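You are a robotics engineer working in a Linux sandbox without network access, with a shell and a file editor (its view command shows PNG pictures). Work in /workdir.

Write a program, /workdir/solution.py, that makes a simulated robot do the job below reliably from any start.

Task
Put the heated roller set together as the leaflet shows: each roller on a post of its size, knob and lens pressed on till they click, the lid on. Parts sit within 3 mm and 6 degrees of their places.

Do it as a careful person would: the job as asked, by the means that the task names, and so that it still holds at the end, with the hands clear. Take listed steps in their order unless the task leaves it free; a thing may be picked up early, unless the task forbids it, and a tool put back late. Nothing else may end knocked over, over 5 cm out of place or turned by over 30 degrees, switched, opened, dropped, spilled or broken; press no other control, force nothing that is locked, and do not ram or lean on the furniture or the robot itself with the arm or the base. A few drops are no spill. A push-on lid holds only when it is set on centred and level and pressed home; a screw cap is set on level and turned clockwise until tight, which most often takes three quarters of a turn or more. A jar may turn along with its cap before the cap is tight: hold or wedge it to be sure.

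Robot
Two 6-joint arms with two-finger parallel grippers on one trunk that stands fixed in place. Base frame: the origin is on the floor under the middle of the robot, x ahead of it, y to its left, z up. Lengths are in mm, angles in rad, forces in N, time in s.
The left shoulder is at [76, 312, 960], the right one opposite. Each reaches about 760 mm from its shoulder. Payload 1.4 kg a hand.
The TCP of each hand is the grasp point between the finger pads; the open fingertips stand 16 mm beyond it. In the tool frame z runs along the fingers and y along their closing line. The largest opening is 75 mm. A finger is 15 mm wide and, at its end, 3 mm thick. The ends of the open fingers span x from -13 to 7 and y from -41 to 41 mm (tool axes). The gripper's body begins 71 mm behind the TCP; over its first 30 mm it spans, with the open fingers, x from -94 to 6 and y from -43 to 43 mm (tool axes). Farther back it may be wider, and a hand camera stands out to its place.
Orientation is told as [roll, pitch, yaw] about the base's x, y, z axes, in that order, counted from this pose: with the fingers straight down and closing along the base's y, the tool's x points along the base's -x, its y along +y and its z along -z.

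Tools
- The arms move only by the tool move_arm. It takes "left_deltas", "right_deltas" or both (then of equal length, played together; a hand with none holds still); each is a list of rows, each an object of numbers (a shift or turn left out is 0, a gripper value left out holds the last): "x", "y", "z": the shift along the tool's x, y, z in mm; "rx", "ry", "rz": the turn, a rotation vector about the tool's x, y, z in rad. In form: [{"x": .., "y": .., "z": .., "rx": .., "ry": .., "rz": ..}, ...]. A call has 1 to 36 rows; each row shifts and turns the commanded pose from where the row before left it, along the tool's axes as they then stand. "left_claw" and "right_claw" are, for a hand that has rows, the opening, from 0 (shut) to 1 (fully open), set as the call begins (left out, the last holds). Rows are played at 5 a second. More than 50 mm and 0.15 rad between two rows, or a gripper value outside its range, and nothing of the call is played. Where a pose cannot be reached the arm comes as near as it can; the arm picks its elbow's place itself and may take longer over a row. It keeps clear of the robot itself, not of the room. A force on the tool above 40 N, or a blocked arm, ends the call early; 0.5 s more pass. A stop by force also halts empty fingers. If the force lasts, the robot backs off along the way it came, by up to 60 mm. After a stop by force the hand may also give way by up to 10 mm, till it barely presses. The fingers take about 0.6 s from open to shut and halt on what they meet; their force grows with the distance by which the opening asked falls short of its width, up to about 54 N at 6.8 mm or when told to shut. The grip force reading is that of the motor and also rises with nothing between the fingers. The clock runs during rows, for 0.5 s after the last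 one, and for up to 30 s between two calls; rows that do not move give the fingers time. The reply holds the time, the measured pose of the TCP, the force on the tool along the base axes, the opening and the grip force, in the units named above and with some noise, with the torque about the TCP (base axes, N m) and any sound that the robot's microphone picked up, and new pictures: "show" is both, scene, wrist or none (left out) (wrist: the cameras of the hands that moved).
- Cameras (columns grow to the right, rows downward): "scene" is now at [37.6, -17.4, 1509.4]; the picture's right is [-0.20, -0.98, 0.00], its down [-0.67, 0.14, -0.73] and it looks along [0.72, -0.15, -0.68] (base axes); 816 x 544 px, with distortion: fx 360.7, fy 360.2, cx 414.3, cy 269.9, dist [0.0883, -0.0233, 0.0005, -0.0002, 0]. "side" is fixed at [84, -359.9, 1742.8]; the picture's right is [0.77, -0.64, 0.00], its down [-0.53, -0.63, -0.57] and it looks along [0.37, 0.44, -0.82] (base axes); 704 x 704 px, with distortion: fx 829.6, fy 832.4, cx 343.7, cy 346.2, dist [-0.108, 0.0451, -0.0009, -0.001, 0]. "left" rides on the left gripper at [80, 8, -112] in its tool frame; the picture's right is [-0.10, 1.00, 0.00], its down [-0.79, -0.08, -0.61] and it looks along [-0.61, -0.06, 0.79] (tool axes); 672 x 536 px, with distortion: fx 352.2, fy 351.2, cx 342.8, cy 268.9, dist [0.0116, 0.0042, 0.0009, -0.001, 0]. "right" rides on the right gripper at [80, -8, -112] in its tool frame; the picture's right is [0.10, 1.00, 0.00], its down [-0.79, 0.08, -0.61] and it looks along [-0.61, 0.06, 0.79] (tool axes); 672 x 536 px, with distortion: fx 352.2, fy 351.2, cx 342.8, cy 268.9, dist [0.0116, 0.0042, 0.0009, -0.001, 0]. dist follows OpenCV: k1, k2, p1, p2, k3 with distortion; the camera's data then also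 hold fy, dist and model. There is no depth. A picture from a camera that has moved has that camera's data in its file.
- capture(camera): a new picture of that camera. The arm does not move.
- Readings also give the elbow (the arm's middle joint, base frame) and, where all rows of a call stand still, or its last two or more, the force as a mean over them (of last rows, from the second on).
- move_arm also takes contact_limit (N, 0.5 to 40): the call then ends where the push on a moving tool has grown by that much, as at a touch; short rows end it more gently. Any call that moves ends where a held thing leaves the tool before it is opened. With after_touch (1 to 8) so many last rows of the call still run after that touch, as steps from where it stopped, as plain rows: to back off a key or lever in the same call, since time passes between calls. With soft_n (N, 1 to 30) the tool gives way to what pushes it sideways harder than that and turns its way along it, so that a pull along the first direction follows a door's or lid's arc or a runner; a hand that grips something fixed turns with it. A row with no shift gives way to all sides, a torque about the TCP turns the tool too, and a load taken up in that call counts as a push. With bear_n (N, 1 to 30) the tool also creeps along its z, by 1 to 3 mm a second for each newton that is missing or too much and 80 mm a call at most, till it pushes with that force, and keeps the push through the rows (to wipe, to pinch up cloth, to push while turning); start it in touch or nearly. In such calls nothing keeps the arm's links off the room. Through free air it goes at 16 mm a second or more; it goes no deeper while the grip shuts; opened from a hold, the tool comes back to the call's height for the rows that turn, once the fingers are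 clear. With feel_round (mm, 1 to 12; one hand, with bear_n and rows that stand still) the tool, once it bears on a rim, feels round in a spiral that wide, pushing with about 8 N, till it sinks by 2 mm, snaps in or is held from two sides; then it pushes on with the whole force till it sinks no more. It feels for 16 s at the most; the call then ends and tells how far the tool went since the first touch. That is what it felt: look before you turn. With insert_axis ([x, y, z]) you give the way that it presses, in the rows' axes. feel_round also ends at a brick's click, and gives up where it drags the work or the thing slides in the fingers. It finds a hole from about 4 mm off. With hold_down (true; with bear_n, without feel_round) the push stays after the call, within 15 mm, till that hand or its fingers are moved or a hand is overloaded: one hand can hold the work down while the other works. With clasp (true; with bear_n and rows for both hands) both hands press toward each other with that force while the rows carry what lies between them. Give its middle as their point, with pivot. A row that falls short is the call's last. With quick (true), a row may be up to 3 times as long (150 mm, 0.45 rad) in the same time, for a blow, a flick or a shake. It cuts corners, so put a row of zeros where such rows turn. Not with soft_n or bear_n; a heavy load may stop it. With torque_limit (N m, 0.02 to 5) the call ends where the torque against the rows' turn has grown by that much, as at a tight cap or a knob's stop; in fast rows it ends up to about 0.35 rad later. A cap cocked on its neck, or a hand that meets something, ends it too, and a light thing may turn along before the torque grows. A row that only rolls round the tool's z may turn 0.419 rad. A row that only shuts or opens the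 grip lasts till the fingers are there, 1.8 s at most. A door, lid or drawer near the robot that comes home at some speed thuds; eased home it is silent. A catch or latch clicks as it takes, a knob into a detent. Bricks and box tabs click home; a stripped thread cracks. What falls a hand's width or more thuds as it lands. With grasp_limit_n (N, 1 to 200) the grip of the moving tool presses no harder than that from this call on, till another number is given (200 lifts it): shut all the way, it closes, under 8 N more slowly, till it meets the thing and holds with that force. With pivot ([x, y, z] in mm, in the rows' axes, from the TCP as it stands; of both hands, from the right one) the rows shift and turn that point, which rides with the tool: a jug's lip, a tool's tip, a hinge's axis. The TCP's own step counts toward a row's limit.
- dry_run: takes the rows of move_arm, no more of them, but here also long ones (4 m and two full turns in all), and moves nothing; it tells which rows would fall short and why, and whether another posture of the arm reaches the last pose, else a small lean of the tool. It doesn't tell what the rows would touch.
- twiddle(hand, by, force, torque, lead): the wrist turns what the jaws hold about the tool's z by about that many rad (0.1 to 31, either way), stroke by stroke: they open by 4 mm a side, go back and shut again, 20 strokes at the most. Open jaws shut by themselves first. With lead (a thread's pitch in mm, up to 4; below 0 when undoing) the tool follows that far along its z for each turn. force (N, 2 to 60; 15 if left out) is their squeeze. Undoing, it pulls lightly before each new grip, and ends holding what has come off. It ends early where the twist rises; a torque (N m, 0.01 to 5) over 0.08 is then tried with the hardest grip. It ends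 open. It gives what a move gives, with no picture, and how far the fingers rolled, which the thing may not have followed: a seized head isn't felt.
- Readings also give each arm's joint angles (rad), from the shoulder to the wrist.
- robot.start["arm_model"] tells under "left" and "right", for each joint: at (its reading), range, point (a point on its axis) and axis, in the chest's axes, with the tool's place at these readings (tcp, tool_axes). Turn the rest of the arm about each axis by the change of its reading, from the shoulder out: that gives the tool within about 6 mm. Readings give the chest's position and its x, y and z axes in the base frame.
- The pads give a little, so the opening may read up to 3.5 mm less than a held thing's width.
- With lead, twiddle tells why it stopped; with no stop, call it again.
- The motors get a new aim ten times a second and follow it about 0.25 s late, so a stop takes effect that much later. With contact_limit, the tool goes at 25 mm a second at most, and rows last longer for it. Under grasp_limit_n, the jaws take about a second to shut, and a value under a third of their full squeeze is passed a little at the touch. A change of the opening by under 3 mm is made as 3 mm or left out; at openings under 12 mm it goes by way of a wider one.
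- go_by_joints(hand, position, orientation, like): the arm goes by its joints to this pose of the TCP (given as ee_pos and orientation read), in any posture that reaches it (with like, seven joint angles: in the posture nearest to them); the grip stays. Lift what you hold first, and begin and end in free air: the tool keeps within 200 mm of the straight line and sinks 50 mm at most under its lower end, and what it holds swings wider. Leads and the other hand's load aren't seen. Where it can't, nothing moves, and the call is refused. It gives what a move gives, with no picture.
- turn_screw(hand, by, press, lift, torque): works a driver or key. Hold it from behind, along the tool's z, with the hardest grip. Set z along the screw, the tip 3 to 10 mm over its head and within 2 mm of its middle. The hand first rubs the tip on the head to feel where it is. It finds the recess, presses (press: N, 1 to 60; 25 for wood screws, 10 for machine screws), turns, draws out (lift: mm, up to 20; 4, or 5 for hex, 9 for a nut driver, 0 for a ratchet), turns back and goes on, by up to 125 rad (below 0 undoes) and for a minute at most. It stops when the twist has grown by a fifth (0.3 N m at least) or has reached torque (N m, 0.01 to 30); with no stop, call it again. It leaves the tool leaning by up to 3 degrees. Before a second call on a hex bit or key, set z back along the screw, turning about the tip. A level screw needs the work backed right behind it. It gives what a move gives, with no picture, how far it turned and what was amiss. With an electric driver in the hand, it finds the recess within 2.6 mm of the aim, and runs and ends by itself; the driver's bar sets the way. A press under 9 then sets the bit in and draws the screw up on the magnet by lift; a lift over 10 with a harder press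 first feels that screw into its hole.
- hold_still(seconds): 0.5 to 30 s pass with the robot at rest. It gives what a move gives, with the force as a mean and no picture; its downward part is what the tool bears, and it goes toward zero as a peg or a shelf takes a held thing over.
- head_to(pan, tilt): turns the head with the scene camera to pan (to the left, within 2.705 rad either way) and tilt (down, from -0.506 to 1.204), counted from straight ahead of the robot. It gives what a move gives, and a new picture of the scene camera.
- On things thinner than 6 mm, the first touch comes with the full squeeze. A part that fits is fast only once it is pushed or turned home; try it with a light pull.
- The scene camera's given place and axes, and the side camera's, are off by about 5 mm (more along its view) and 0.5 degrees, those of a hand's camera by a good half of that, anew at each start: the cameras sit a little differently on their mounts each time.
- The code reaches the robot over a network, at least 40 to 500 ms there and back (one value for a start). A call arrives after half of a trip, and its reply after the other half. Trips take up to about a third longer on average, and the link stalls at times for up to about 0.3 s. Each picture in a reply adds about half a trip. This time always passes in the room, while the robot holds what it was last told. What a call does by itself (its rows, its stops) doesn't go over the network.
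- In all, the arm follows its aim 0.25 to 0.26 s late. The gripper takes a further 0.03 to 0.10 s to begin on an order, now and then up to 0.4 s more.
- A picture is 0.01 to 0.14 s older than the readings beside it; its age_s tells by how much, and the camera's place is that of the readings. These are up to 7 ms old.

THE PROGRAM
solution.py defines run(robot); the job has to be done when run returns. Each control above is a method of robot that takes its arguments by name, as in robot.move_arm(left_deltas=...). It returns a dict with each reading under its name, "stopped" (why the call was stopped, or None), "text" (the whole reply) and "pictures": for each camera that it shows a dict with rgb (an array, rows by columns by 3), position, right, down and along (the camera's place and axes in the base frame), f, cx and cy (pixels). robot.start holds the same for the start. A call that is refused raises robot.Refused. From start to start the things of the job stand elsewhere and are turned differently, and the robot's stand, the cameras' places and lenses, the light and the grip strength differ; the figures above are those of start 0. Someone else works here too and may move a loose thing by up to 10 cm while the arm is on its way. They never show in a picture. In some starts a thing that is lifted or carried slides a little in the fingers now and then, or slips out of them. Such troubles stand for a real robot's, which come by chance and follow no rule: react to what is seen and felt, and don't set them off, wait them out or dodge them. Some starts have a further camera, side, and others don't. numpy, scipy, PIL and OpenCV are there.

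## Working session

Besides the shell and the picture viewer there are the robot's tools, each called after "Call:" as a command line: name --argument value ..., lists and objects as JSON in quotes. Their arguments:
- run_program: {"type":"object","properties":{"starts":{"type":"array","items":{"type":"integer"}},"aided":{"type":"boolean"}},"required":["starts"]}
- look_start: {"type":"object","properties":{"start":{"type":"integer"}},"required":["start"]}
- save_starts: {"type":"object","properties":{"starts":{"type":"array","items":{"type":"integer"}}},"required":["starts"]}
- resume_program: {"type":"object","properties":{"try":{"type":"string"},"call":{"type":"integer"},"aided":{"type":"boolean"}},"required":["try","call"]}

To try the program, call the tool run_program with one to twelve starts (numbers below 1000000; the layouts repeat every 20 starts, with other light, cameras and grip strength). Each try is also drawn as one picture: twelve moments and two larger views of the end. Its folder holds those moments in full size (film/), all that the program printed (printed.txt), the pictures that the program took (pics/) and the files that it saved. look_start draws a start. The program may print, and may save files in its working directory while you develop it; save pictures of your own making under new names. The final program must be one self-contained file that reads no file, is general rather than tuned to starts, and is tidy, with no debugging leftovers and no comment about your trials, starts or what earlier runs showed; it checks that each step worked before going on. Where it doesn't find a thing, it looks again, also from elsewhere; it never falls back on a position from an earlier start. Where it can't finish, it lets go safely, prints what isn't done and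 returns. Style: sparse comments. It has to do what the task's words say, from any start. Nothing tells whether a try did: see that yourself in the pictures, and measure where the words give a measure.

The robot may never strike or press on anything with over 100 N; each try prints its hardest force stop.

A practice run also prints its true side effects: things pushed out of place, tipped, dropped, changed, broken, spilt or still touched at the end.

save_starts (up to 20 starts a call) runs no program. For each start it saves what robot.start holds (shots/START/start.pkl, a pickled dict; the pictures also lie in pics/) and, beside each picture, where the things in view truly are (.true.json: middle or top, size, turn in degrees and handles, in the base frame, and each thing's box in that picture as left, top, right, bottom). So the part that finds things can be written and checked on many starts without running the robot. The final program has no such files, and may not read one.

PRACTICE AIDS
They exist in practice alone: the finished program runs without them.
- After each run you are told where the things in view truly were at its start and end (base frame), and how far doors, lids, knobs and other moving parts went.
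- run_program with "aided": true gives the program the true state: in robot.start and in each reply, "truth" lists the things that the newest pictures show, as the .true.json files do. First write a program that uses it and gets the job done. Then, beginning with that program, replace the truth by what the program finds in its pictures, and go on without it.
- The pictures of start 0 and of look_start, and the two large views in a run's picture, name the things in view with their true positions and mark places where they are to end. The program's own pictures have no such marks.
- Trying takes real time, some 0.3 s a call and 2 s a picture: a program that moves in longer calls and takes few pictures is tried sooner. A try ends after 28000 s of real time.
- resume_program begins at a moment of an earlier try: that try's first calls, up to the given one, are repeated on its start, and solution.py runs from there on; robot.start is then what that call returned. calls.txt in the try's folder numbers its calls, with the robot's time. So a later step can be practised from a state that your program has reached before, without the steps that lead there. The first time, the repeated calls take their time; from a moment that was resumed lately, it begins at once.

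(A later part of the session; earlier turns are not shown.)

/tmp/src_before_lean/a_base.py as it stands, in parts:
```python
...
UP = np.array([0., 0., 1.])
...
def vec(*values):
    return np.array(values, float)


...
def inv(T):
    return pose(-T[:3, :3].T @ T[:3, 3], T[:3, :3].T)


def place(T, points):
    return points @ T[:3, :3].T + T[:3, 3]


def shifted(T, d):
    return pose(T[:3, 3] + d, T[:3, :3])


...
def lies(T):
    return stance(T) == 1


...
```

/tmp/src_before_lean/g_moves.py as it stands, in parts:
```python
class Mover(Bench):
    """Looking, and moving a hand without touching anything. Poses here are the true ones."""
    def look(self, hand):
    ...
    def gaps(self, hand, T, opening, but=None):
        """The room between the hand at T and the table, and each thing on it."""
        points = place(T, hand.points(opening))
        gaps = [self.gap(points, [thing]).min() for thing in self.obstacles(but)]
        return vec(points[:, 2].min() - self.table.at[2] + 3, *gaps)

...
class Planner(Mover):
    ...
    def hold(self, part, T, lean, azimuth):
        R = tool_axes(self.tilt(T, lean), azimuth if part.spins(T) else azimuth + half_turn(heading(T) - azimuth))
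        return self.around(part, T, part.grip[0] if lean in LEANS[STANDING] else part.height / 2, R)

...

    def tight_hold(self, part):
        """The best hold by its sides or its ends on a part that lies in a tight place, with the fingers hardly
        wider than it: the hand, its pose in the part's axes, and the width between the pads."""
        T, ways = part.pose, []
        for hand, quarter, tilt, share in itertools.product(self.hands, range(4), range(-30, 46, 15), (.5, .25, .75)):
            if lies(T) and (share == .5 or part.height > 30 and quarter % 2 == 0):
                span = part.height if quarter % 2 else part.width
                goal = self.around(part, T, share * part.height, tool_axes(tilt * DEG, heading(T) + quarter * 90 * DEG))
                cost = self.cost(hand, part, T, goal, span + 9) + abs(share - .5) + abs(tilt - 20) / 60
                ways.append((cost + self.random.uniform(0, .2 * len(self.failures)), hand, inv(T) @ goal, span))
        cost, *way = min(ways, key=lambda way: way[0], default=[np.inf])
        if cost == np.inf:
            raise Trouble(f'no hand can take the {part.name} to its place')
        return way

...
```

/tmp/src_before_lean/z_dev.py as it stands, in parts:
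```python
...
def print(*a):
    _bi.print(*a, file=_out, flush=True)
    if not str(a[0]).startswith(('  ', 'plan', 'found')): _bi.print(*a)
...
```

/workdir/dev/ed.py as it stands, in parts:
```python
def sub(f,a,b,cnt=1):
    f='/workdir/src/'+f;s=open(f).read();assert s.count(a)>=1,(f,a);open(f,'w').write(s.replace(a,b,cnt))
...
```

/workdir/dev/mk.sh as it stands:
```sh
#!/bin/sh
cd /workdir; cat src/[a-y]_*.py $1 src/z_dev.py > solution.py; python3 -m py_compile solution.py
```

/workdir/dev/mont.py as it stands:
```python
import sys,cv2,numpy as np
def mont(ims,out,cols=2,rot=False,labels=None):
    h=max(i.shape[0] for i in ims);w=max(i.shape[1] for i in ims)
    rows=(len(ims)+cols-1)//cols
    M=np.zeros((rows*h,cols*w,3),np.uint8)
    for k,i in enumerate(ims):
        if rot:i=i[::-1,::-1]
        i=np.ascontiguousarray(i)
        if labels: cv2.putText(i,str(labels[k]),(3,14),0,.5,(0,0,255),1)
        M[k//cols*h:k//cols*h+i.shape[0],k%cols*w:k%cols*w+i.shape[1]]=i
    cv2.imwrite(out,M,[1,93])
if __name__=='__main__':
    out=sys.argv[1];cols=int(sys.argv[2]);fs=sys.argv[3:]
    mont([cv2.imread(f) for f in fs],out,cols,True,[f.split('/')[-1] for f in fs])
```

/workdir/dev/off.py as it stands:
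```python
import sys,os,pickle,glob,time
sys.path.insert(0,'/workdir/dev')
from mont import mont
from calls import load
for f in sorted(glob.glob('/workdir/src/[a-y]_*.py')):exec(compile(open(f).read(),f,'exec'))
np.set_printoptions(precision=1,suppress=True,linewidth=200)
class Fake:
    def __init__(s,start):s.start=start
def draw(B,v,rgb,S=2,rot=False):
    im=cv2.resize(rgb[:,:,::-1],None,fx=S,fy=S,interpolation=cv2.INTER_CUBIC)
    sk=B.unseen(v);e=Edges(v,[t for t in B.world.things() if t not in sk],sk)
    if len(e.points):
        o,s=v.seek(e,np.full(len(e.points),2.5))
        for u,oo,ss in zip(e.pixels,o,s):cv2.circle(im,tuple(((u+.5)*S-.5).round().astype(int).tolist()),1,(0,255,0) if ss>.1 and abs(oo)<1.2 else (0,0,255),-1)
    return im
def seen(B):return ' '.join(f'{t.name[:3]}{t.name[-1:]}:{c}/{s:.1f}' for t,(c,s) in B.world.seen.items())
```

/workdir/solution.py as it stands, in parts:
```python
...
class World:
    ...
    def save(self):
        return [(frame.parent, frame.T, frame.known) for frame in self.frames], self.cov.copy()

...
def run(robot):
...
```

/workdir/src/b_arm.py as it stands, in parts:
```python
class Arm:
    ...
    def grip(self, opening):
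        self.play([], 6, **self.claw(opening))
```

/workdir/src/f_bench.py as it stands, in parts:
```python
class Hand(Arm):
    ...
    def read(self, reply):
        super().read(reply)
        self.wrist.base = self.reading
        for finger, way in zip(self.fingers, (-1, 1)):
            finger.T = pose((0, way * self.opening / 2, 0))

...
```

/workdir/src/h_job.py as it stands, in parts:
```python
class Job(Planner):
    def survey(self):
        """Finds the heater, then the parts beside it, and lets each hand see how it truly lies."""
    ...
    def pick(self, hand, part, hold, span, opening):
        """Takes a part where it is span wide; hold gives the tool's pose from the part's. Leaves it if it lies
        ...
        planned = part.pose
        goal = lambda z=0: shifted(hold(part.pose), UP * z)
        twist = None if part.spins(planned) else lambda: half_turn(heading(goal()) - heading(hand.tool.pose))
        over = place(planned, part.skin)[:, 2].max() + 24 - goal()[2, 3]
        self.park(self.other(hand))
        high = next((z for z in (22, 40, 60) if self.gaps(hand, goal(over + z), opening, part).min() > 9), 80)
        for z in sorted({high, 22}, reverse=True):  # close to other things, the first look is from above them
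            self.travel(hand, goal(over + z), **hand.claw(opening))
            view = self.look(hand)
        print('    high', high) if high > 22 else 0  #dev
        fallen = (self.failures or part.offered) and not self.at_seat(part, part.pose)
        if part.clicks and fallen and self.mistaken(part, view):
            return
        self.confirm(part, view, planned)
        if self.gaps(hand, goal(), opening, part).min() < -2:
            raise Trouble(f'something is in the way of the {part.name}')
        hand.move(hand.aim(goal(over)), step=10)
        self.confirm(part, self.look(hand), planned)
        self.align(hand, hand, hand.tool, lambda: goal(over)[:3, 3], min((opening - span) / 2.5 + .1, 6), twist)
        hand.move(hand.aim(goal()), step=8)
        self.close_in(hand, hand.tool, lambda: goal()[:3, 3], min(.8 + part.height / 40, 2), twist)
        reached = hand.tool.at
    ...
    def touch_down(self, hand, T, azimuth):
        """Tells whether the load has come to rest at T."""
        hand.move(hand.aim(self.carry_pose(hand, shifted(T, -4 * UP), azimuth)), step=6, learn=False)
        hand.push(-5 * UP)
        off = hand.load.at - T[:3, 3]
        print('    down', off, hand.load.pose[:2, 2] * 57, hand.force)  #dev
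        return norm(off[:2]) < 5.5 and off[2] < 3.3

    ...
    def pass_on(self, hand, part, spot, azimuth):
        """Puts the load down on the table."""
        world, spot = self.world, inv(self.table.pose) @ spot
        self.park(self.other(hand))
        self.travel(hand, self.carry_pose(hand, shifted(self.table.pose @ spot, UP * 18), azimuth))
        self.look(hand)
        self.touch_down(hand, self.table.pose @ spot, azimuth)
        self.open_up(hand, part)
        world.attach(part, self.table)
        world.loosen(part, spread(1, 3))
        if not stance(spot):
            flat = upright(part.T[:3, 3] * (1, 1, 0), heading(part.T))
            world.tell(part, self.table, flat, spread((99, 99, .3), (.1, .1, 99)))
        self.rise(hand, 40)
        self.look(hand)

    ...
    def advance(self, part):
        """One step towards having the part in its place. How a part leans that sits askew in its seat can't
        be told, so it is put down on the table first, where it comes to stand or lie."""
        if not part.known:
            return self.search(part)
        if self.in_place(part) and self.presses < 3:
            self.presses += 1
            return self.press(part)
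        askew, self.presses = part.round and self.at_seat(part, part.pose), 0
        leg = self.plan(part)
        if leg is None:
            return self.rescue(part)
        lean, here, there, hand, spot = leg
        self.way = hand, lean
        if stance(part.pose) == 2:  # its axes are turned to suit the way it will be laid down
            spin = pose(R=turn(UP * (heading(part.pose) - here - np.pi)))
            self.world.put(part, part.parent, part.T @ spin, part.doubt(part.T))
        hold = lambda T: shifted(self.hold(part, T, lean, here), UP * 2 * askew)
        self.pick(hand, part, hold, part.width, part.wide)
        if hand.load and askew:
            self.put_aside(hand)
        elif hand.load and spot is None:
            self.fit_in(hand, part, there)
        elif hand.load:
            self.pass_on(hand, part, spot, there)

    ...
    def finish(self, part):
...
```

```bash
cd /workdir; cp -r src dev/src_v3b; python3 - <<'E'
exec(open('dev/ed.py').read())
sub('h_job.py','''        """Puts the load down on the table."""
''','''        """Puts the load down on the table. One that is to lie goes straight down, however it has turned in the grip."""
''')
sub('h_job.py','''        self.look(hand)
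        self.touch_down(hand, self.table.pose @ spot, azimuth)
''','''        self.look(hand)
        if lies(spot):
            spot = inv(self.table.pose) @ part.pose
            spot = shifted(spot, -UP * place(spot, part.skin)[:, 2].min())
        self.touch_down(hand, self.table.pose @ spot, azimuth)
''')
sub('h_job.py','''        self.pick(hand, part, hold, part.width, part.wide)
''','''        self.pick(hand, part, hold, part.width, self.gape(hand, part, hold(part.pose)))
''')
sub('g_moves.py','''    def tight_hold(self, part):
''','''    def gape(self, hand, part, T):
        """How far to open for a hold at T. In a tight place the fingers share the room with what stands by."""
        room = lambda opening: min(self.gaps(hand, T, opening, part)[1:].min(), (opening - part.width) / 2, 5)
        print('    gape', [round(room(o), 1) for o in part.wide - vec(0, 5, 10)])  #dev
        return max(part.wide - vec(0, 5, 10), key=room)

    def tight_hold(self, part):
''')
E
cat dev/drop.py; grep -n "def lies" -A8 src/a_base.py; grep -n "def skin" -A12 src/c_shapes.py; grep -h "^calls" runs/042*/log.txt runs/037*/log.txt runs/038*/log.txt | head -30
```

```text
_travel, _DROPPED, _finish = Mover.travel, set(), Job.finish
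DROP = (0, 3, 4, 6, 7)
def _dropping(self, hand, goal, **options):
    part = hand.load
    if part and part not in _DROPPED and self.parts.index(part) in DROP:
        _DROPPED.add(part)
        g = np.random.default_rng(int(abs(self.robot.start['left_ee_pos'][0]) * 10) + self.parts.index(part))
        h = g.uniform(20, 70); a = g.uniform(0, 2 * np.pi); t = g.uniform(10, 35) * DEG * (1 if part.round else .2)
        self.rise(hand, h)
        c = part.at + UP * part.height / 2
        hand.move(pose(c, turn(vec(np.cos(a), np.sin(a), 0) * t)) @ pose(-c) @ hand.reading)
        print('DROP', part.name, round(h), round(a / DEG), round(t / DEG))
        try: hand.grip(part.wide)
        finally:
            print('  landed', [(x['centre'], x['tilt'], x['yaw']) for x in self.robot.last.get('truth', []) if part.name.split()[-1] == x['name'].split()[-1] and x['name'][:3] in (part.name[:3], 'hea', 'lam', 'rol')])
    return _travel(self, hand, goal, **options)
Mover.travel = _dropping
def _going_on(self, part):
    try: _finish(self, part)
    except Trouble as t:
        print('GAVE UP', t)
        self.free_hands()
Job.finish = _going_on
94:def lies(T):
95-    return stance(T) == 1
96-
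97-
98-def half_turn(angle):
99-    """The angle, brought within a quarter turn of zero by half turns."""
100-    return (angle + np.pi / 2) % np.pi - np.pi / 2
101-
102-
48:    def skin(self, step):
49-        """Points all over the surface."""
50-        axes = [np.linspace(a, b, int((b - a) / step) + 2) for a, b in zip(self.corners.min(0), self.corners.max(0))]
51-        grid = np.stack(np.meshgrid(*axes), -1).reshape(-1, 3)
52-        gap = self.gap(grid)
53-        ridges = [np.linspace(a, b, int(norm(b - a) / step) + 2) for a, b in self.edges]
54-        return np.unique(np.vstack([grid[(gap < .1) & (gap > -step / 2)], *ridges]).round(1), axis=0)
55-
56-
57-def lathe(profile, colour=None, at=(0, 0, 0), sides=32):
58-    angles = np.arange(sides) * 2 * np.pi / sides
59-    return Solid([vec(r * np.cos(a), r * np.sin(a), z) + at for r, z in profile for a in angles], colour)
60-
calls 337 clock 929.0 real 1042 cpu 255
calls 316 clock 964.3 real 1032 cpu 249
calls 321 clock 916.0 real 993 cpu 232
calls 284 clock 857.3 real 875 cpu 216
calls 422 clock 885.8 real 1447 cpu 182
calls 461 clock 1684.9 real 2592 cpu 694
calls 357 clock 738.0 real 1147 cpu 119
calls 413 clock 934.4 real 1380 cpu 184
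calls 494 clock 1925.7 real 3073 cpu 939
calls 503 clock 1059.1 real 1741 cpu 230
calls 152 clock 780.3 real 1892 cpu 506
calls 320 clock 1161.2 real 2215 cpu 588
calls 307 clock 1315.5 real 2656 cpu 857
calls 200 clock 706.5 real 1678 cpu 400
calls 209 clock 576.9 real 1135 cpu 213
calls 207 clock 543.0 real 1056 cpu 186
calls 191 clock 1025.5 real 2458 cpu 867
calls 319 clock 1126.8 real 2428 cpu 675
```

```bash
cd /workdir; sed 's/DROP = .*/DROP = (0, 2, 4, 7)/' dev/drop.py > dev/drop2.py; cat >> dev/drop2.py <<'E'
import time as _t0
_T0, _look = _t0.time(), Mover.look
def _timed(self, hand):
    global _T0
    if _t0.time() - _T0 > 1250:
        _T0 += 1e6
        raise RuntimeError('time is up')
    return _look(self, hand)
Mover.look = _timed
def _only(self):
    self.survey()
    for name, seat in [(self.parts[k].name, self.parts[k].seat) for k in (0, 7, 2, 4)]:
        part = min((part for part in self.parts if part.name == name and not part.done), key=self.crowding)
        part.seat = seat
        self.finish(part)
Job.assemble = _only
E
sed -i 's/DROP = .*/DROP = (0, 1, 2, 3, 4, 5, 7)/' dev/drop2.py; dev/mk.sh dev/drop2.py
```

```text
(no output)
```

Call:
run_program --starts '[8,1,13,4,17,10,15,2]' --aided true

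```text
start 8: the program ran to its end; ended at 715 s after 250 calls; force stops 0; side effects: none; picture: runs/047_start8/film.png
truly, at the start (base frame, mm): large roller middle [503.0, 257.0, 779.0], turned 180.0 degrees; large roller middle [503.0, 187.0, 779.0], turned 180.0 degrees; medium roller middle [503.0, 119.0, 779.0], turned 180.0 degrees; medium roller middle [503.0, 55.0, 779.0], turned 180.0 degrees; small roller middle [503.0, -45.0, 779.0], turned 180.0 degrees; small roller middle [503.0, -103.0, 779.0], turned 180.0 degrees; pin cup middle [503.0, -197.0, 774.0], turned 180.0 degrees; roller lid middle [661.0, -110.0, 793.0], turned -90.0 degrees; heat knob middle [553.0, -140.0, 757.0], turned 180.0 degrees; lamp lens middle [563.0, -200.0, 758.0], turned 180.0 degrees; hair towel middle [576.0, 576.0, 763.0], its own corners [[556.0, 567.0, 745.0], [682.0, 479.0, 748.0], [667.0, 660.0, 745.0], [465.0, 712.0, 745.0]], 33% lying open
truly, at the end (base frame, mm): large roller middle [684.0, 227.0, 815.0], turned 179.0 degrees; large roller middle [503.0, 187.0, 779.0], turned 180.0 degrees; medium roller middle [685.0, 178.0, 815.0], turned -152.0 degrees; medium roller middle [503.0, 55.0, 779.0], turned 180.0 degrees; small roller middle [685.0, 134.0, 815.0], turned 132.0 degrees; small roller middle [503.0, -103.0, 779.0], turned 180.0 degrees; pin cup middle [503.0, -197.0, 774.0], turned 180.0 degrees; roller lid middle [661.0, -110.0, 793.0], turned -90.0 degrees; heat knob middle [553.0, -140.0, 757.0], turned 180.0 degrees; lamp lens middle [573.0, 235.0, 794.0], turned 51.0 degrees; hair towel middle [576.0, 576.0, 763.0], its own corners [[556.0, 567.0, 745.0], [682.0, 479.0, 748.0], [667.0, 660.0, 745.0], [465.0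, 712.0, 745.0]], 33% lying open
DROP large roller 38 106 25
Trying again: the large roller has slipped out.
DROP lens 53 173 16
Trying again: the lens has slipped out.
DROP medium roller 56 5 20
Trying again: the medium roller has slipped out.
DROP small roller 20 133 32
Trying again: the small roller has slipped out.
Not done: large roller, medium roller, small roller, pin cup, knob, lid.
calls 250 clock 714.5 real 1113 cpu 223

start 1: the program ran to its end; ended at 527 s after 132 calls; force stops 0; side effects: none; picture: runs/047_start1/film.png
truly, at the start (base frame, mm): large roller middle [503.0, 257.0, 779.0], turned 180.0 degrees; large roller middle [503.0, 187.0, 779.0], turned 180.0 degrees; medium roller middle [503.0, 119.0, 779.0], turned 180.0 degrees; medium roller middle [503.0, 55.0, 779.0], turned 180.0 degrees; small roller middle [503.0, -45.0, 779.0], turned 180.0 degrees; small roller middle [503.0, -103.0, 779.0], turned 180.0 degrees; pin cup middle [503.0, -197.0, 774.0], turned 180.0 degrees; roller lid middle [661.0, -110.0, 793.0], turned -90.0 degrees; heat knob middle [553.0, -140.0, 757.0], turned 180.0 degrees; lamp lens middle [563.0, -200.0, 758.0], turned 180.0 degrees; green work board middle [575.0, 25.0, 744.0], turned -90.0 degrees; roller heater middle [638.0, 160.0, 791.0], turned -90.0 degrees
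truly, at the end (base frame, mm): large roller middle [685.0, 227.0, 815.0], turned 178.0 degrees; large roller middle [503.0, 187.0, 779.0], turned 180.0 degrees; medium roller middle [503.0, 119.0, 779.0], turned 180.0 degrees; medium roller middle [503.0, 55.0, 779.0], turned 180.0 degrees; small roller middle [522.0, -40.0, 779.0], turned 164.0 degrees; small roller middle [504.0, -104.0, 779.0], turned -175.0 degrees; pin cup middle [533.0, -122.0, 767.0], turned 132.0 degrees; roller lid middle [661.0, -110.0, 793.0], turned -90.0 degrees; heat knob middle [557.0, -142.0, 757.0], turned -180.0 degrees; lamp lens middle [515.0, -226.0, 755.0], turned -123.0 degrees
DROP large roller 27 132 17
Trying again: the large roller has slipped out.
DROP lens 67 36 20
Trying again: the lens has slipped out.
Trying again: the right arm was held up.
Trying again: the lens is not where it was.
Trying again: the right arm was held up.
Stopped: time is up.
Not done: large roller, medium roller, medium roller, small roller, small roller, pin cup, lens, knob, lid.
calls 132 clock 527.4 real 1265 cpu 399

start 13: the program ran to its end; ended at 689 s after 239 calls; force stops 0; side effects: none; picture: runs/047_start13/film.png
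truly, at the start (base frame, mm): large roller middle [503.0, 257.0, 779.0], turned 180.0 degrees; large roller middle [503.0, 187.0, 779.0], turned 180.0 degrees; medium roller middle [503.0, 119.0, 779.0], turned 180.0 degrees; medium roller middle [503.0, 55.0, 779.0], turned 180.0 degrees; small roller middle [503.0, -45.0, 779.0], turned 180.0 degrees; small roller middle [503.0, -103.0, 779.0], turned 180.0 degrees; pin cup middle [503.0, -197.0, 774.0], turned 180.0 degrees; roller lid middle [661.0, -110.0, 793.0], turned -90.0 degrees; heat knob middle [553.0, -140.0, 757.0], turned 180.0 degrees; lamp lens middle [563.0, -200.0, 758.0], turned 180.0 degrees; hair towel middle [576.0, 576.0, 763.0], its own corners [[556.0, 567.0, 745.0], [682.0, 479.0, 748.0], [667.0, 660.0, 745.0], [465.0, 712.0, 745.0]], 33% lying open
truly, at the end (base frame, mm): large roller middle [684.0, 227.0, 815.0], turned -177.0 degrees; large roller middle [503.0, 187.0, 779.0], turned 180.0 degrees; medium roller middle [685.0, 178.0, 815.0], turned -180.0 degrees; medium roller middle [503.0, 56.0, 779.0], turned -180.0 degrees; small roller middle [685.0, 133.0, 815.0], turned 158.0 degrees; small roller middle [503.0, -103.0, 779.0], turned 180.0 degrees; pin cup middle [503.0, -197.0, 774.0], turned -180.0 degrees; roller lid middle [661.0, -110.0, 793.0], turned -90.0 degrees; heat knob middle [553.0, -140.0, 757.0], turned 180.0 degrees; lamp lens middle [573.0, 235.0, 794.0], turned -153.0 degrees; hair towel middle [576.0, 576.0, 763.0], its own corners [[556.0, 567.0, 745.0], [682.0, 479.0, 748.0], [667.0, 660.0, 745.0], [465.0, 712.0, 745.0]], 33% lying open
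DROP large roller 58 356 29
Trying again: the large roller has slipped out.
DROP lens 21 311 27
Trying again: the lens has slipped out.
DROP medium roller 21 290 20
Trying again: the medium roller has slipped out.
DROP small roller 41 1 27
Trying again: the small roller has slipped out.
Not done: large roller, medium roller, small roller, pin cup, knob, lid.
calls 239 clock 688.4 real 1086 cpu 222

start 4: the program ran to its end; ended at 616 s after 148 calls; force stops 0; side effects: hr lens is still touched; picture: runs/047_start4/film.png
truly, at the start (base frame, mm): large roller middle [503.0, 257.0, 779.0], turned 180.0 degrees; large roller middle [503.0, 187.0, 779.0], turned 180.0 degrees; medium roller middle [503.0, 119.0, 779.0], turned 180.0 degrees; medium roller middle [503.0, 55.0, 779.0], turned 180.0 degrees; small roller middle [503.0, -45.0, 779.0], turned 180.0 degrees; small roller middle [503.0, -103.0, 779.0], turned 180.0 degrees; pin cup middle [503.0, -197.0, 774.0], turned 180.0 degrees; roller lid middle [661.0, -110.0, 793.0], turned -90.0 degrees; heat knob middle [553.0, -140.0, 757.0], turned 180.0 degrees; lamp lens middle [563.0, -200.0, 758.0], turned 180.0 degrees; hair towel middle [576.0, 576.0, 763.0], its own corners [[556.0, 567.0, 745.0], [682.0, 479.0, 748.0], [667.0, 660.0, 745.0], [465.0, 712.0, 745.0]], 33% lying open
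truly, at the end (base frame, mm): large roller middle [685.0, 228.0, 815.0], turned 177.0 degrees; large roller middle [503.0, 187.0, 779.0], turned 180.0 degrees; medium roller middle [503.0, 119.0, 779.0], turned 180.0 degrees; medium roller middle [503.0, 55.0, 779.0], turned 180.0 degrees; small roller middle [534.0, -16.0, 761.0], turned 132.0 degrees; small roller middle [503.0, -103.0, 779.0], turned 180.0 degrees; pin cup middle [503.0, -197.0, 774.0], turned 180.0 degrees; roller lid middle [661.0, -110.0, 793.0], turned -90.0 degrees; heat knob middle [553.0, -140.0, 757.0], turned 180.0 degrees; lamp lens middle [310.0, 366.0, 1008.0], turned -90.0 degrees; hair towel middle [576.0, 576.0, 763.0], its own corners [[556.0, 567.0, 745.0], [682.0, 479.0, 748.0], [667.0, 660.0, 745.0], [465.0, 712.0, 745.0]], 33% lying open
DROP large roller 21 311 27
Trying again: the large roller has slipped out.
DROP lens 66 327 14
Trying again: the lens has slipped out.
Stopped: time is up.
Not done: large roller, medium roller, medium roller, small roller, small roller, pin cup, lens, knob, lid.
calls 148 clock 616.2 real 1271 cpu 348

start 17: the program ran to its end; ended at 975 s after 304 calls; force stops 0; side effects: none; picture: runs/047_start17/film.png
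truly, at the start (base frame, mm): large roller middle [503.0, 257.0, 779.0], turned 180.0 degrees; large roller middle [503.0, 187.0, 779.0], turned 180.0 degrees; medium roller middle [503.0, 119.0, 779.0], turned 180.0 degrees; medium roller middle [503.0, 55.0, 779.0], turned 180.0 degrees; small roller middle [503.0, -45.0, 779.0], turned 180.0 degrees; small roller middle [503.0, -103.0, 779.0], turned 180.0 degrees; pin cup middle [503.0, -197.0, 774.0], turned 180.0 degrees; roller lid middle [661.0, -110.0, 793.0], turned -90.0 degrees; heat knob middle [553.0, -140.0, 757.0], turned 180.0 degrees; lamp lens middle [563.0, -200.0, 758.0], turned 180.0 degrees; green work board middle [575.0, 25.0, 744.0], turned -90.0 degrees; roller heater middle [638.0, 160.0, 791.0], turned -90.0 degrees
truly, at the end (base frame, mm): large roller middle [490.0, 320.0, 759.0], turned 180.0 degrees; large roller middle [503.0, 187.0, 779.0], turned 180.0 degrees; medium roller middle [503.0, 119.0, 779.0], turned 180.0 degrees; medium roller middle [503.0, 55.0, 779.0], turned 180.0 degrees; small roller middle [503.0, -45.0, 779.0], turned 180.0 degrees; small roller middle [503.0, -103.0, 779.0], turned 180.0 degrees; pin cup middle [503.0, -197.0, 774.0], turned 180.0 degrees; roller lid middle [661.0, -110.0, 793.0], turned -90.0 degrees; heat knob middle [553.0, -140.0, 757.0], turned 180.0 degrees; lamp lens middle [563.0, -200.0, 758.0], turned 180.0 degrees
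DROP large roller 27 15 24
Trying again: the large roller has slipped out.
Trying again: the large roller was not found.
Trying again: the large roller was not found.
Trying again: the large roller was not found.
Trying again: the large roller was not found.
Trying again: the large roller was not found.
Trying again: the large roller was not found.
Trying again: the large roller was not found.
Trying again: the large roller was not found.
Stopped: time is up.
Not done: large roller, large roller, medium roller, medium roller, small roller, small roller, pin cup, lens, knob, lid.
calls 304 clock 974.8 real 1255 cpu 301

start 10: the program ran to its end; ended at 1021 s after 288 calls; force stops 0; side effects: none; picture: runs/047_start10/film.png
truly, at the start (base frame, mm): large roller middle [503.0, 257.0, 779.0], turned 180.0 degrees; large roller middle [503.0, 187.0, 779.0], turned 180.0 degrees; medium roller middle [503.0, 119.0, 779.0], turned 180.0 degrees; medium roller middle [503.0, 55.0, 779.0], turned 180.0 degrees; small roller middle [503.0, -45.0, 779.0], turned 180.0 degrees; small roller middle [503.0, -103.0, 779.0], turned 180.0 degrees; pin cup middle [503.0, -197.0, 774.0], turned 180.0 degrees; roller lid middle [661.0, -110.0, 793.0], turned -90.0 degrees; heat knob middle [553.0, -140.0, 757.0], turned 180.0 degrees; lamp lens middle [563.0, -200.0, 758.0], turned 180.0 degrees; green work board middle [575.0, 25.0, 744.0], turned -90.0 degrees; roller heater middle [638.0, 160.0, 791.0], turned -90.0 degrees
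truly, at the end (base frame, mm): large roller middle [523.0, 219.0, 780.0], turned -160.0 degrees; large roller middle [503.0, 187.0, 780.0], turned 180.0 degrees; medium roller middle [503.0, 119.0, 779.0], turned -180.0 degrees; medium roller middle [503.0, 55.0, 779.0], turned 180.0 degrees; small roller middle [503.0, -45.0, 779.0], turned -180.0 degrees; small roller middle [503.0, -103.0, 779.0], turned -180.0 degrees; pin cup middle [503.0, -197.0, 774.0], turned 180.0 degrees; roller lid middle [661.0, -110.0, 793.0], turned -90.0 degrees; heat knob middle [553.0, -140.0, 757.0], turned -180.0 degrees; lamp lens middle [563.0, -200.0, 758.0], turned 180.0 degrees
DROP large roller 62 191 32
Trying again: the large roller has slipped out.
Trying again: the large roller was not found.
Trying again: the large roller was not found.
Trying again: the large roller was not found.
Trying again: the large roller was not found.
Trying again: the large roller was not found.
Trying again: the large roller was not found.
Trying again: the large roller was not found.
Trying again: the large roller was not found.
Stopped: time is up.
Not done: large roller, large roller, medium roller, medium roller, small roller, small roller, pin cup, lens, knob, lid.
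calls 288 clock 1020.9 real 1253 cpu 286

start 15: the program ran to its end; ended at 748 s after 250 calls; force stops 0; side effects: none; picture: runs/047_start15/film.png
truly, at the start (base frame, mm): large roller middle [503.0, 257.0, 779.0], turned 180.0 degrees; large roller middle [503.0, 187.0, 779.0], turned 180.0 degrees; medium roller middle [503.0, 119.0, 779.0], turned 180.0 degrees; medium roller middle [503.0, 55.0, 779.0], turned 180.0 degrees; small roller middle [503.0, -45.0, 779.0], turned 180.0 degrees; small roller middle [503.0, -103.0, 779.0], turned 180.0 degrees; pin cup middle [503.0, -197.0, 774.0], turned 180.0 degrees; roller lid middle [661.0, -110.0, 793.0], turned -90.0 degrees; heat knob middle [553.0, -140.0, 757.0], turned 180.0 degrees; lamp lens middle [563.0, -200.0, 758.0], turned 180.0 degrees; hair towel middle [576.0, 576.0, 763.0], its own corners [[556.0, 567.0, 745.0], [682.0, 479.0, 748.0], [667.0, 660.0, 745.0], [465.0, 712.0, 745.0]], 33% lying open
truly, at the end (base frame, mm): large roller middle [684.0, 228.0, 815.0], turned 179.0 degrees; large roller middle [503.0, 187.0, 779.0], turned 180.0 degrees; medium roller middle [685.0, 179.0, 815.0], turned -148.0 degrees; medium roller middle [503.0, 55.0, 779.0], turned 180.0 degrees; small roller middle [472.0, -43.0, 761.0], turned -91.0 degrees; small roller middle [503.0, -103.0, 779.0], turned 180.0 degrees; pin cup middle [503.0, -197.0, 774.0], turned 180.0 degrees; roller lid middle [664.0, -110.0, 793.0], turned -89.0 degrees; heat knob middle [553.0, -140.0, 757.0], turned -180.0 degrees; lamp lens middle [573.0, 235.0, 794.0], turned 148.0 degrees; hair towel middle [576.0, 576.0, 763.0], its own corners [[556.0, 567.0, 745.0], [682.0, 479.0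, 748.0], [667.0, 660.0, 745.0], [465.0, 712.0, 745.0]], 33% lying open
DROP large roller 63 54 24
Trying again: the large roller has slipped out.
DROP lens 64 276 21
Trying again: the lens has slipped out.
Trying again: something is in the way of the lens.
DROP medium roller 49 113 22
Trying again: the medium roller has slipped out.
DROP small roller 62 270 25
Trying again: the small roller has slipped out.
Stopped: time is up.
Not done: large roller, medium roller, small roller, small roller, pin cup, knob, lid.
calls 250 clock 747.9 real 1286 cpu 315

start 2: the program ran to its end; ended at 941 s after 287 calls; force stops 0; side effects: none; picture: runs/047_start2/film.png
truly, at the start (base frame, mm): large roller middle [503.0, 257.0, 779.0], turned 180.0 degrees; large roller middle [503.0, 187.0, 779.0], turned 180.0 degrees; medium roller middle [503.0, 119.0, 779.0], turned 180.0 degrees; medium roller middle [503.0, 55.0, 779.0], turned 180.0 degrees; small roller middle [503.0, -45.0, 779.0], turned 180.0 degrees; small roller middle [503.0, -103.0, 779.0], turned 180.0 degrees; pin cup middle [503.0, -197.0, 774.0], turned 180.0 degrees; roller lid middle [661.0, -110.0, 793.0], turned -90.0 degrees; heat knob middle [553.0, -140.0, 757.0], turned 180.0 degrees; lamp lens middle [563.0, -200.0, 758.0], turned 180.0 degrees; hair towel middle [576.0, 576.0, 763.0], its own corners [[556.0, 567.0, 745.0], [682.0, 479.0, 748.0], [667.0, 660.0, 745.0], [465.0, 712.0, 745.0]], 33% lying open
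truly, at the end (base frame, mm): large roller middle [510.0, 309.0, 763.0], turned 171.0 degrees; large roller middle [503.0, 187.0, 779.0], turned 180.0 degrees; medium roller middle [503.0, 119.0, 779.0], turned 180.0 degrees; medium roller middle [503.0, 55.0, 779.0], turned 180.0 degrees; small roller middle [503.0, -45.0, 779.0], turned 180.0 degrees; small roller middle [503.0, -103.0, 779.0], turned 180.0 degrees; pin cup middle [503.0, -197.0, 774.0], turned 180.0 degrees; roller lid middle [661.0, -110.0, 793.0], turned -90.0 degrees; heat knob middle [553.0, -140.0, 757.0], turned 180.0 degrees; lamp lens middle [563.0, -200.0, 758.0], turned 180.0 degrees; hair towel middle [576.0, 576.0, 763.0], its own corners [[556.0, 567.0, 745.0], [682.0, 479.0, 748.0], [667.0, 660.0, 745.0], [465.0, 712.0, 745.0]], 33% lying open
DROP large roller 51 350 12
Trying again: the large roller has slipped out.
Trying again: the large roller was not found.
Trying again: the large roller was not found.
Trying again: the large roller was not found.
Trying again: the large roller was not found.
Trying again: the large roller was not found.
Trying again: the large roller was not found.
Trying again: the large roller was not found.
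Trying again: the large roller was not found.
Stopped: time is up.
Not done: large roller, large roller, medium roller, medium roller, small roller, small roller, pin cup, lens, knob, lid.
calls 287 clock 941.3 real 1259 cpu 302
```

```bash
cd /workdir; cp dev/final_v3.py solution.py; for s in 17 2 10; do echo == $s; awk '/slipped/{f=1} f' runs/047_start$s/log.txt | grep -v "^    look" | awk '/try/{if($NF>0.45)print; next} {print}' | head -14 | cut -c1-120; awk '/slipped/{f=1} f' runs/047_start$s/log.txt | grep "^    look" | head -4 | cut -c1-14 | tr '\n' ' '; done; python3 - <<'E'
import re,subprocess
fs=[]
for s in (17,2,10):
    t=open(f'/workdir/runs/047_start{s}/log.txt').read().split('slipped')[1]
    ns=re.findall(r'look #(\d+)',t)[:4]
    fs+=[f'runs/047_start{s}/o{int(n):03d}.jpg' for n in ns]
subprocess.run(['python3','dev/mont.py','v/b.jpg','4',*fs],cwd='/workdir')
from PIL import Image
im=Image.open('/workdir/v/b.jpg');im.thumbnail((2000,2000));im.save('/workdir/v/a.jpg',quality=88)
E
```

```text
== 17
Trying again: the large roller has slipped out.
      try large roller [499.4 350.5 767.5] -94 48.0 0.56
      try large roller [492.6 288.3 767.9] 84 48.0 0.56
      try large roller [496.7 285.1 768.1] 87 37.0 0.73
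      try large roller [499.4 347.2 768. ] -92 60.0 0.48
      try large roller [499.4 347.  768.1] -92 61.0 0.46
      try large roller [496.7 285.1 768.2] 87 37.0 0.68
      try large roller [499.  284.7 768.3] 90 37.0 0.73
     notice large roller [0. 0. 0.] True
      try large roller [499.7 291.8 767.2] 90 56.0 0.5
      try large roller [499.8 353.9 767.3] -90 57.0 0.58
      try large roller [499.8 353.7 767.4] -90 57.0 0.54
      try large roller [500.1 291.9 767.4] 90 55.0 0.51
      try large roller [496.2 354.6 767.8] -87 56.0 0.57
    look #22 l     look #24 l     look #26 l     look #28 l == 2
Trying again: the large roller has slipped out.
      try large roller [503.1 341.8 767.5] -90 67.0 0.51
      try large roller [503.1 279.7 767.3] 89 57.0 0.58
      try large roller [503.7 281.1 766.9] 90 55.0 0.65
      try large roller [503.5 341.9 767.4] -90 67.0 0.51
      try large roller [507.  341.1 767.7] -95 49.0 0.69
      try large roller [499.2 279.  767.9] 83 48.0 0.54
      try large roller [507.  338.8 767.5] -93 38.0 0.66
      try large roller [503.5 277.  767.4] 86 37.0 0.57
      try large roller [503.4 276.9 767.5] 87 37.0 0.57
      try large roller [507.  338.7 767.5] -93 38.0 0.63
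      try large roller [504.2 280.9 767. ] 85 56.0 0.61
      try large roller [508.  343.1 767.2] -94 55.0 0.64
      try large roller [508.  343.  767.1] -94 55.0 0.64
    look #21 l     look #23 l     look #25 l     look #27 l == 10
Trying again: the large roller has slipped out.
      try large roller [514.6 234.2 768.8] -39 17.0 0.51
Trying again: the large roller was not found.
      try large roller [515.1 237.  768.9] -44 18.0 0.55
Trying again: the large roller was not found.
      try large roller [566.  212.3 768.8] 154 42.0 0.48
      try large roller [566.1 212.7 768.8] 154 42.0 0.48
      try large roller [495.7 250.5 768.7] -33 43.0 0.49
      try large roller [515.1 237.7 769. ] -45 17.0 0.47
Trying again: the large roller was not found.
      try large roller [565.9 213.3 769. ] 155 44.0 0.48
      try large roller [514.2 233.6 769. ] -35 21.0 0.47
      try large roller [514.8 237.8 769.1] -44 17.0 0.51
Trying again: the large roller was not found.
    look #21 l     look #23 l     look #25 l     look #27 l 
```

View /workdir/v/a.jpg

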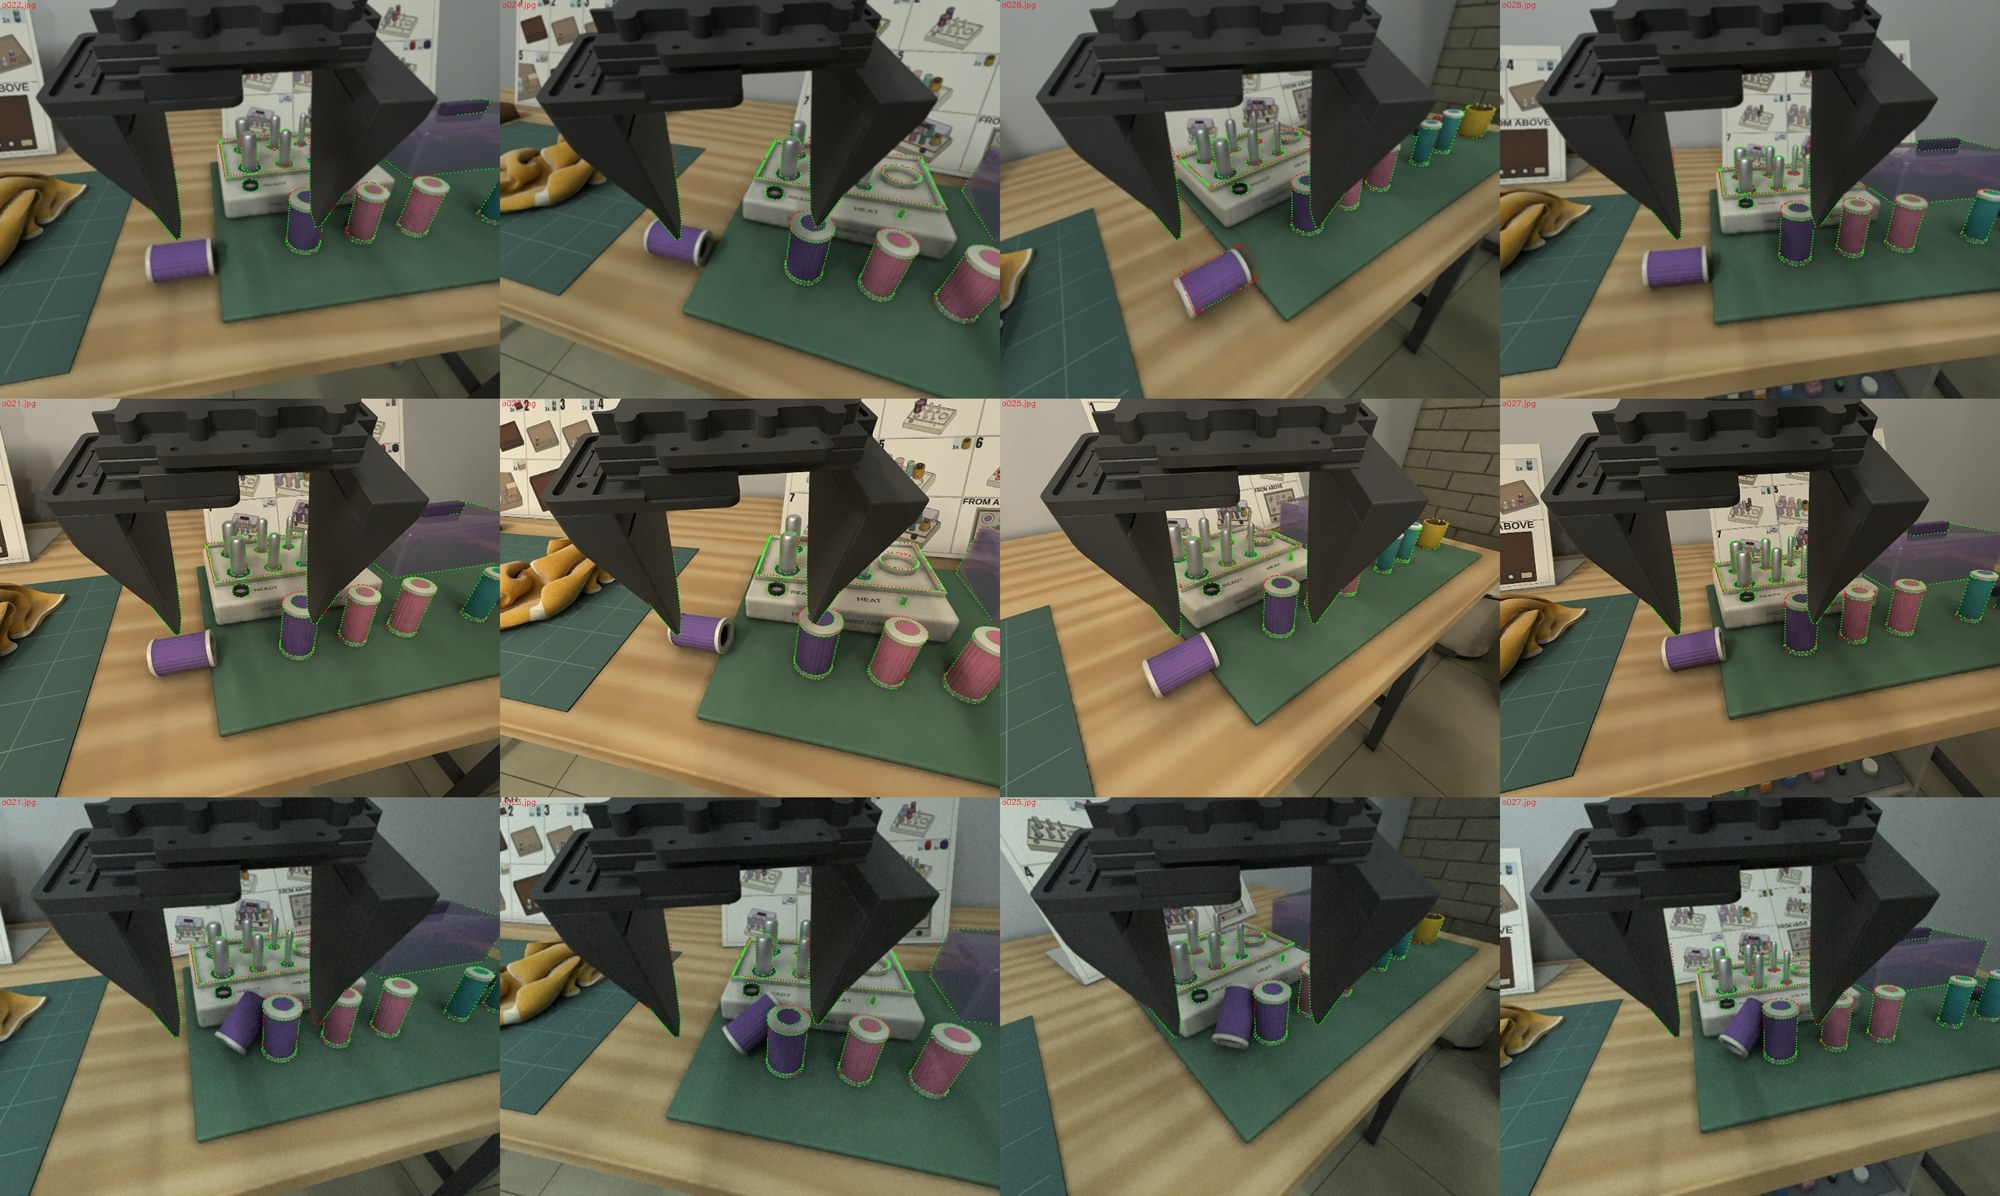

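```bash
cd /workdir; for s in 1 4; do echo == $s; awk '/DROP lens/{f=1} f' runs/047_start$s/log.txt | grep -v "^      try\|align\|gape" | awk '/look #/{printf "%s ", $2; next} {print}' | cut -c1-170 | head -48; done; sed -n 1,30p dev/ly.py | cut -c1-200
```

```text
== 1
DROP lens 67 36 20
  landed [([549.0, -184.0, 755.0], 90, -143.0)]
Trying again: the lens has slipped out.
#61 #63 #65 #67 plan lens right 25.8 [105.  -49.7 -52.4] (array([470.9,   5.2, 755.9]), -52)
#69     postures 15 25 18 25
plan lens right 10.4 [28.   5.5 34.2] (array([551.7,  12.6, 749.1]), -9)
     notice lens [0. 0. 0.] True
#71     postures 3 4 2 37
plan lens right 25.5 [-75.  -49.5 -57.2] (array([ 481.9, -190.4,  756.2]), 123)
#73     postures 27 19 19 28
     took jolt_camera 94 442
#76 Trying again: the right arm was held up.
#81 #84 #86 #88 #90 plan lens right 26.0 [-60.  -52.2  92.8] (array([ 476.3, -172.8,  755.2]), -87)
#92     postures 3 -2 2 7
Trying again: the lens is not where it was.
#95 #97 #99 #101 plan lens right 25.4 [105.  -56.5 -72.2] (array([ 473.8, -173.3,  754.5]), -72)
#103     postures 15 9 7 16
#105      took turn_camera 109 404
     notice lens [ 7.7 -3.7 -7.3] False
#109      took turn_camera 111 392
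#113      took turn_camera 60 257
     notice pin cup [ 2.8 -0.2 -0.4] False
     notice knob [ 1.8  3.  -0.2] False
#119    #121 STOPPED stopped in row 17 (right hand): the arm was blocked (hand on something outside); the commanded pose is now the measured one
Trying again: the right arm was held up.
#125      notice small roller [18.9  6.8 -0.1] False
     notice pin cup [0. 0. 0.] True
     notice knob [ 2.4 -4.4 -0.2] False
#128      notice pin cup [0. 0. 0.] True
#130 plan lens right 17.8 [-75.  -32.8  37.3] (array([484.3, -11.6, 757.7]), -143)
Stopped: time is up.
Not done: large roller, medium roller, medium roller, small roller, small roller, pin cup, lens, knob, lid.
calls 132 clock 527.4 real 1265 cpu 399
== 4
DROP lens 66 327 14
  landed [([587.0, -158.0, 755.0], 90, 151.0)]
Trying again: the lens has slipped out.
#59 #61 plan rescue right 19.1 [ 573.3 -159.5  761.7    0.6    2.3   -0.2]
#63 #65     high 60
    postures 16 14 -1 17
#67     grasp miss [-0.1  0.3  1.3]
    opening 18.3
#70 #72     down [ 2.   0.7 -0.8] [ 23.9 -51.7] [0.1 0.3 3.6]
#78 plan lens right 17.0 [-75.  114.5  36.2] (array([467.8,   8.3, 753.9]), -144)
#81     postures 37 23 28 37
#83     grasp miss [-1.1  0.1  0.6]
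    opening 12.5
#86 #88     down [-0.   1.6  2.8] [-45.4 -34.3] [ 0.1 -0.6  4.5]
     notice lens [ -8.3  -7.4 -12.4] False
#94 plan lens left 5.0 [ 24.  -69.2 -10.2] False
     notice lens [0. 0. 0.] True
#97     postures 4 -7 -6 32
plan rescue right 19.1 [481.2 -20.4 766.5   2.8  -1.4  -0. ]
#101     postures 15 11 11 15
#103     grasp miss [ 0.3 -0.   2.1]
    opening 18.3
#106 #109     down [ 1.5  0.3 -0.3] [44.3 34.9] [2.7 2.1 6.3]
     notice small roller [0. 0. 0.] True
#115 plan lens left 21.2 [120.   34.7  79.8] (array([458.4, 233.2, 754.3]), 80)
     notice small roller [0. 0. 0.] True
#118     postures 28 0 10 37
plan lens right 24.5 [120.   41.9  49.8] (array([454. , -19.7, 754.1]), 50)
     notice small roller [0. 0. 0.] True
#121     postures 27 8 12 28
     notice small roller [0. 0. 0.] True
#123     grasp miss [-0.8 -1.   0.9]
    opening 12.5
     notice small roller [0. 0. 0.] True
#126      notice small roller [0. 0. 0.] True
#128     down [ 0.1 -0.5 -0.9] [36.4 43.8] [ 0.5 -0.   5. ]
     notice small roller [0. 0. 0.] True
#134 plan lens left 19.3 [105.   51.7  79.8] (array([458.4, 233.2, 753.5]), 80)
     notice small roller [0. 0. 0.] True
#137     postures 31 14 14 31
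     notice small roller [0. 0. 0.] True
#139     grasp miss [-2.9  1.3 -1.1]
    opening 12.7
Stopped: time is up.
Not done: large roller, medium roller, medium roller, small roller, small roller, pin cup, lens, knob, lid.
calls 148 clock 616.2 real 1271 cpu 348
"""find(fallen) at logged looks: ly.py RUN part n n ..."""
exec(open('/workdir/dev/off.py').read())
def dev_look(*a):pass
def states(name):
    S=[];f=open(f'/workdir/runs/{name}/states.pkl','rb')
    while True:
        try:S.append(pickle.load(f))
        except EOFError:return S
def at(name,n,L,S,B):
    s=[s for s in S if s[0]==n][0];W=B.world.frames
    for h in B.hands:h.read(L[n][2])
    for fr,(nm,known,P,par,T,base) in zip(W,s[2]):fr.known,fr.parent,fr.T=known,W[par] if par>=0 else None,T
    B.world.cov=s[3].astype(float)
    p=dict(L[n][2]['pictures'][s[1]]);rgb=p['rgb']=cv2.imdecode(p['rgb'],1)
    return View(p,getattr(B,s[1]).camera),rgb
if __name__=='__main__':
    name,k=sys.argv[1],int(sys.argv[2]);L=load(f'/workdir/runs/{name}/calls.pkl',False);S=states(name);B=Job(Fake(L[0][2]));ims=[]
    for n in map(int,sys.argv[3:]):
        v,rgb=at(name,n,L,S,B);p=B.parts[k];p.known=False;p.offered=True;t=time.time();print('#',n)
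        ok=B.find(p,v,True);print(n,ok,ok and (p.at,p.pose[:3,2]),round(time.time()-t,1))
        im=draw(B,v,rgb,2);ims.append(im)
    mont(ims,'/workdir/v/a.jpg',3,True,sys.argv[3:])
```

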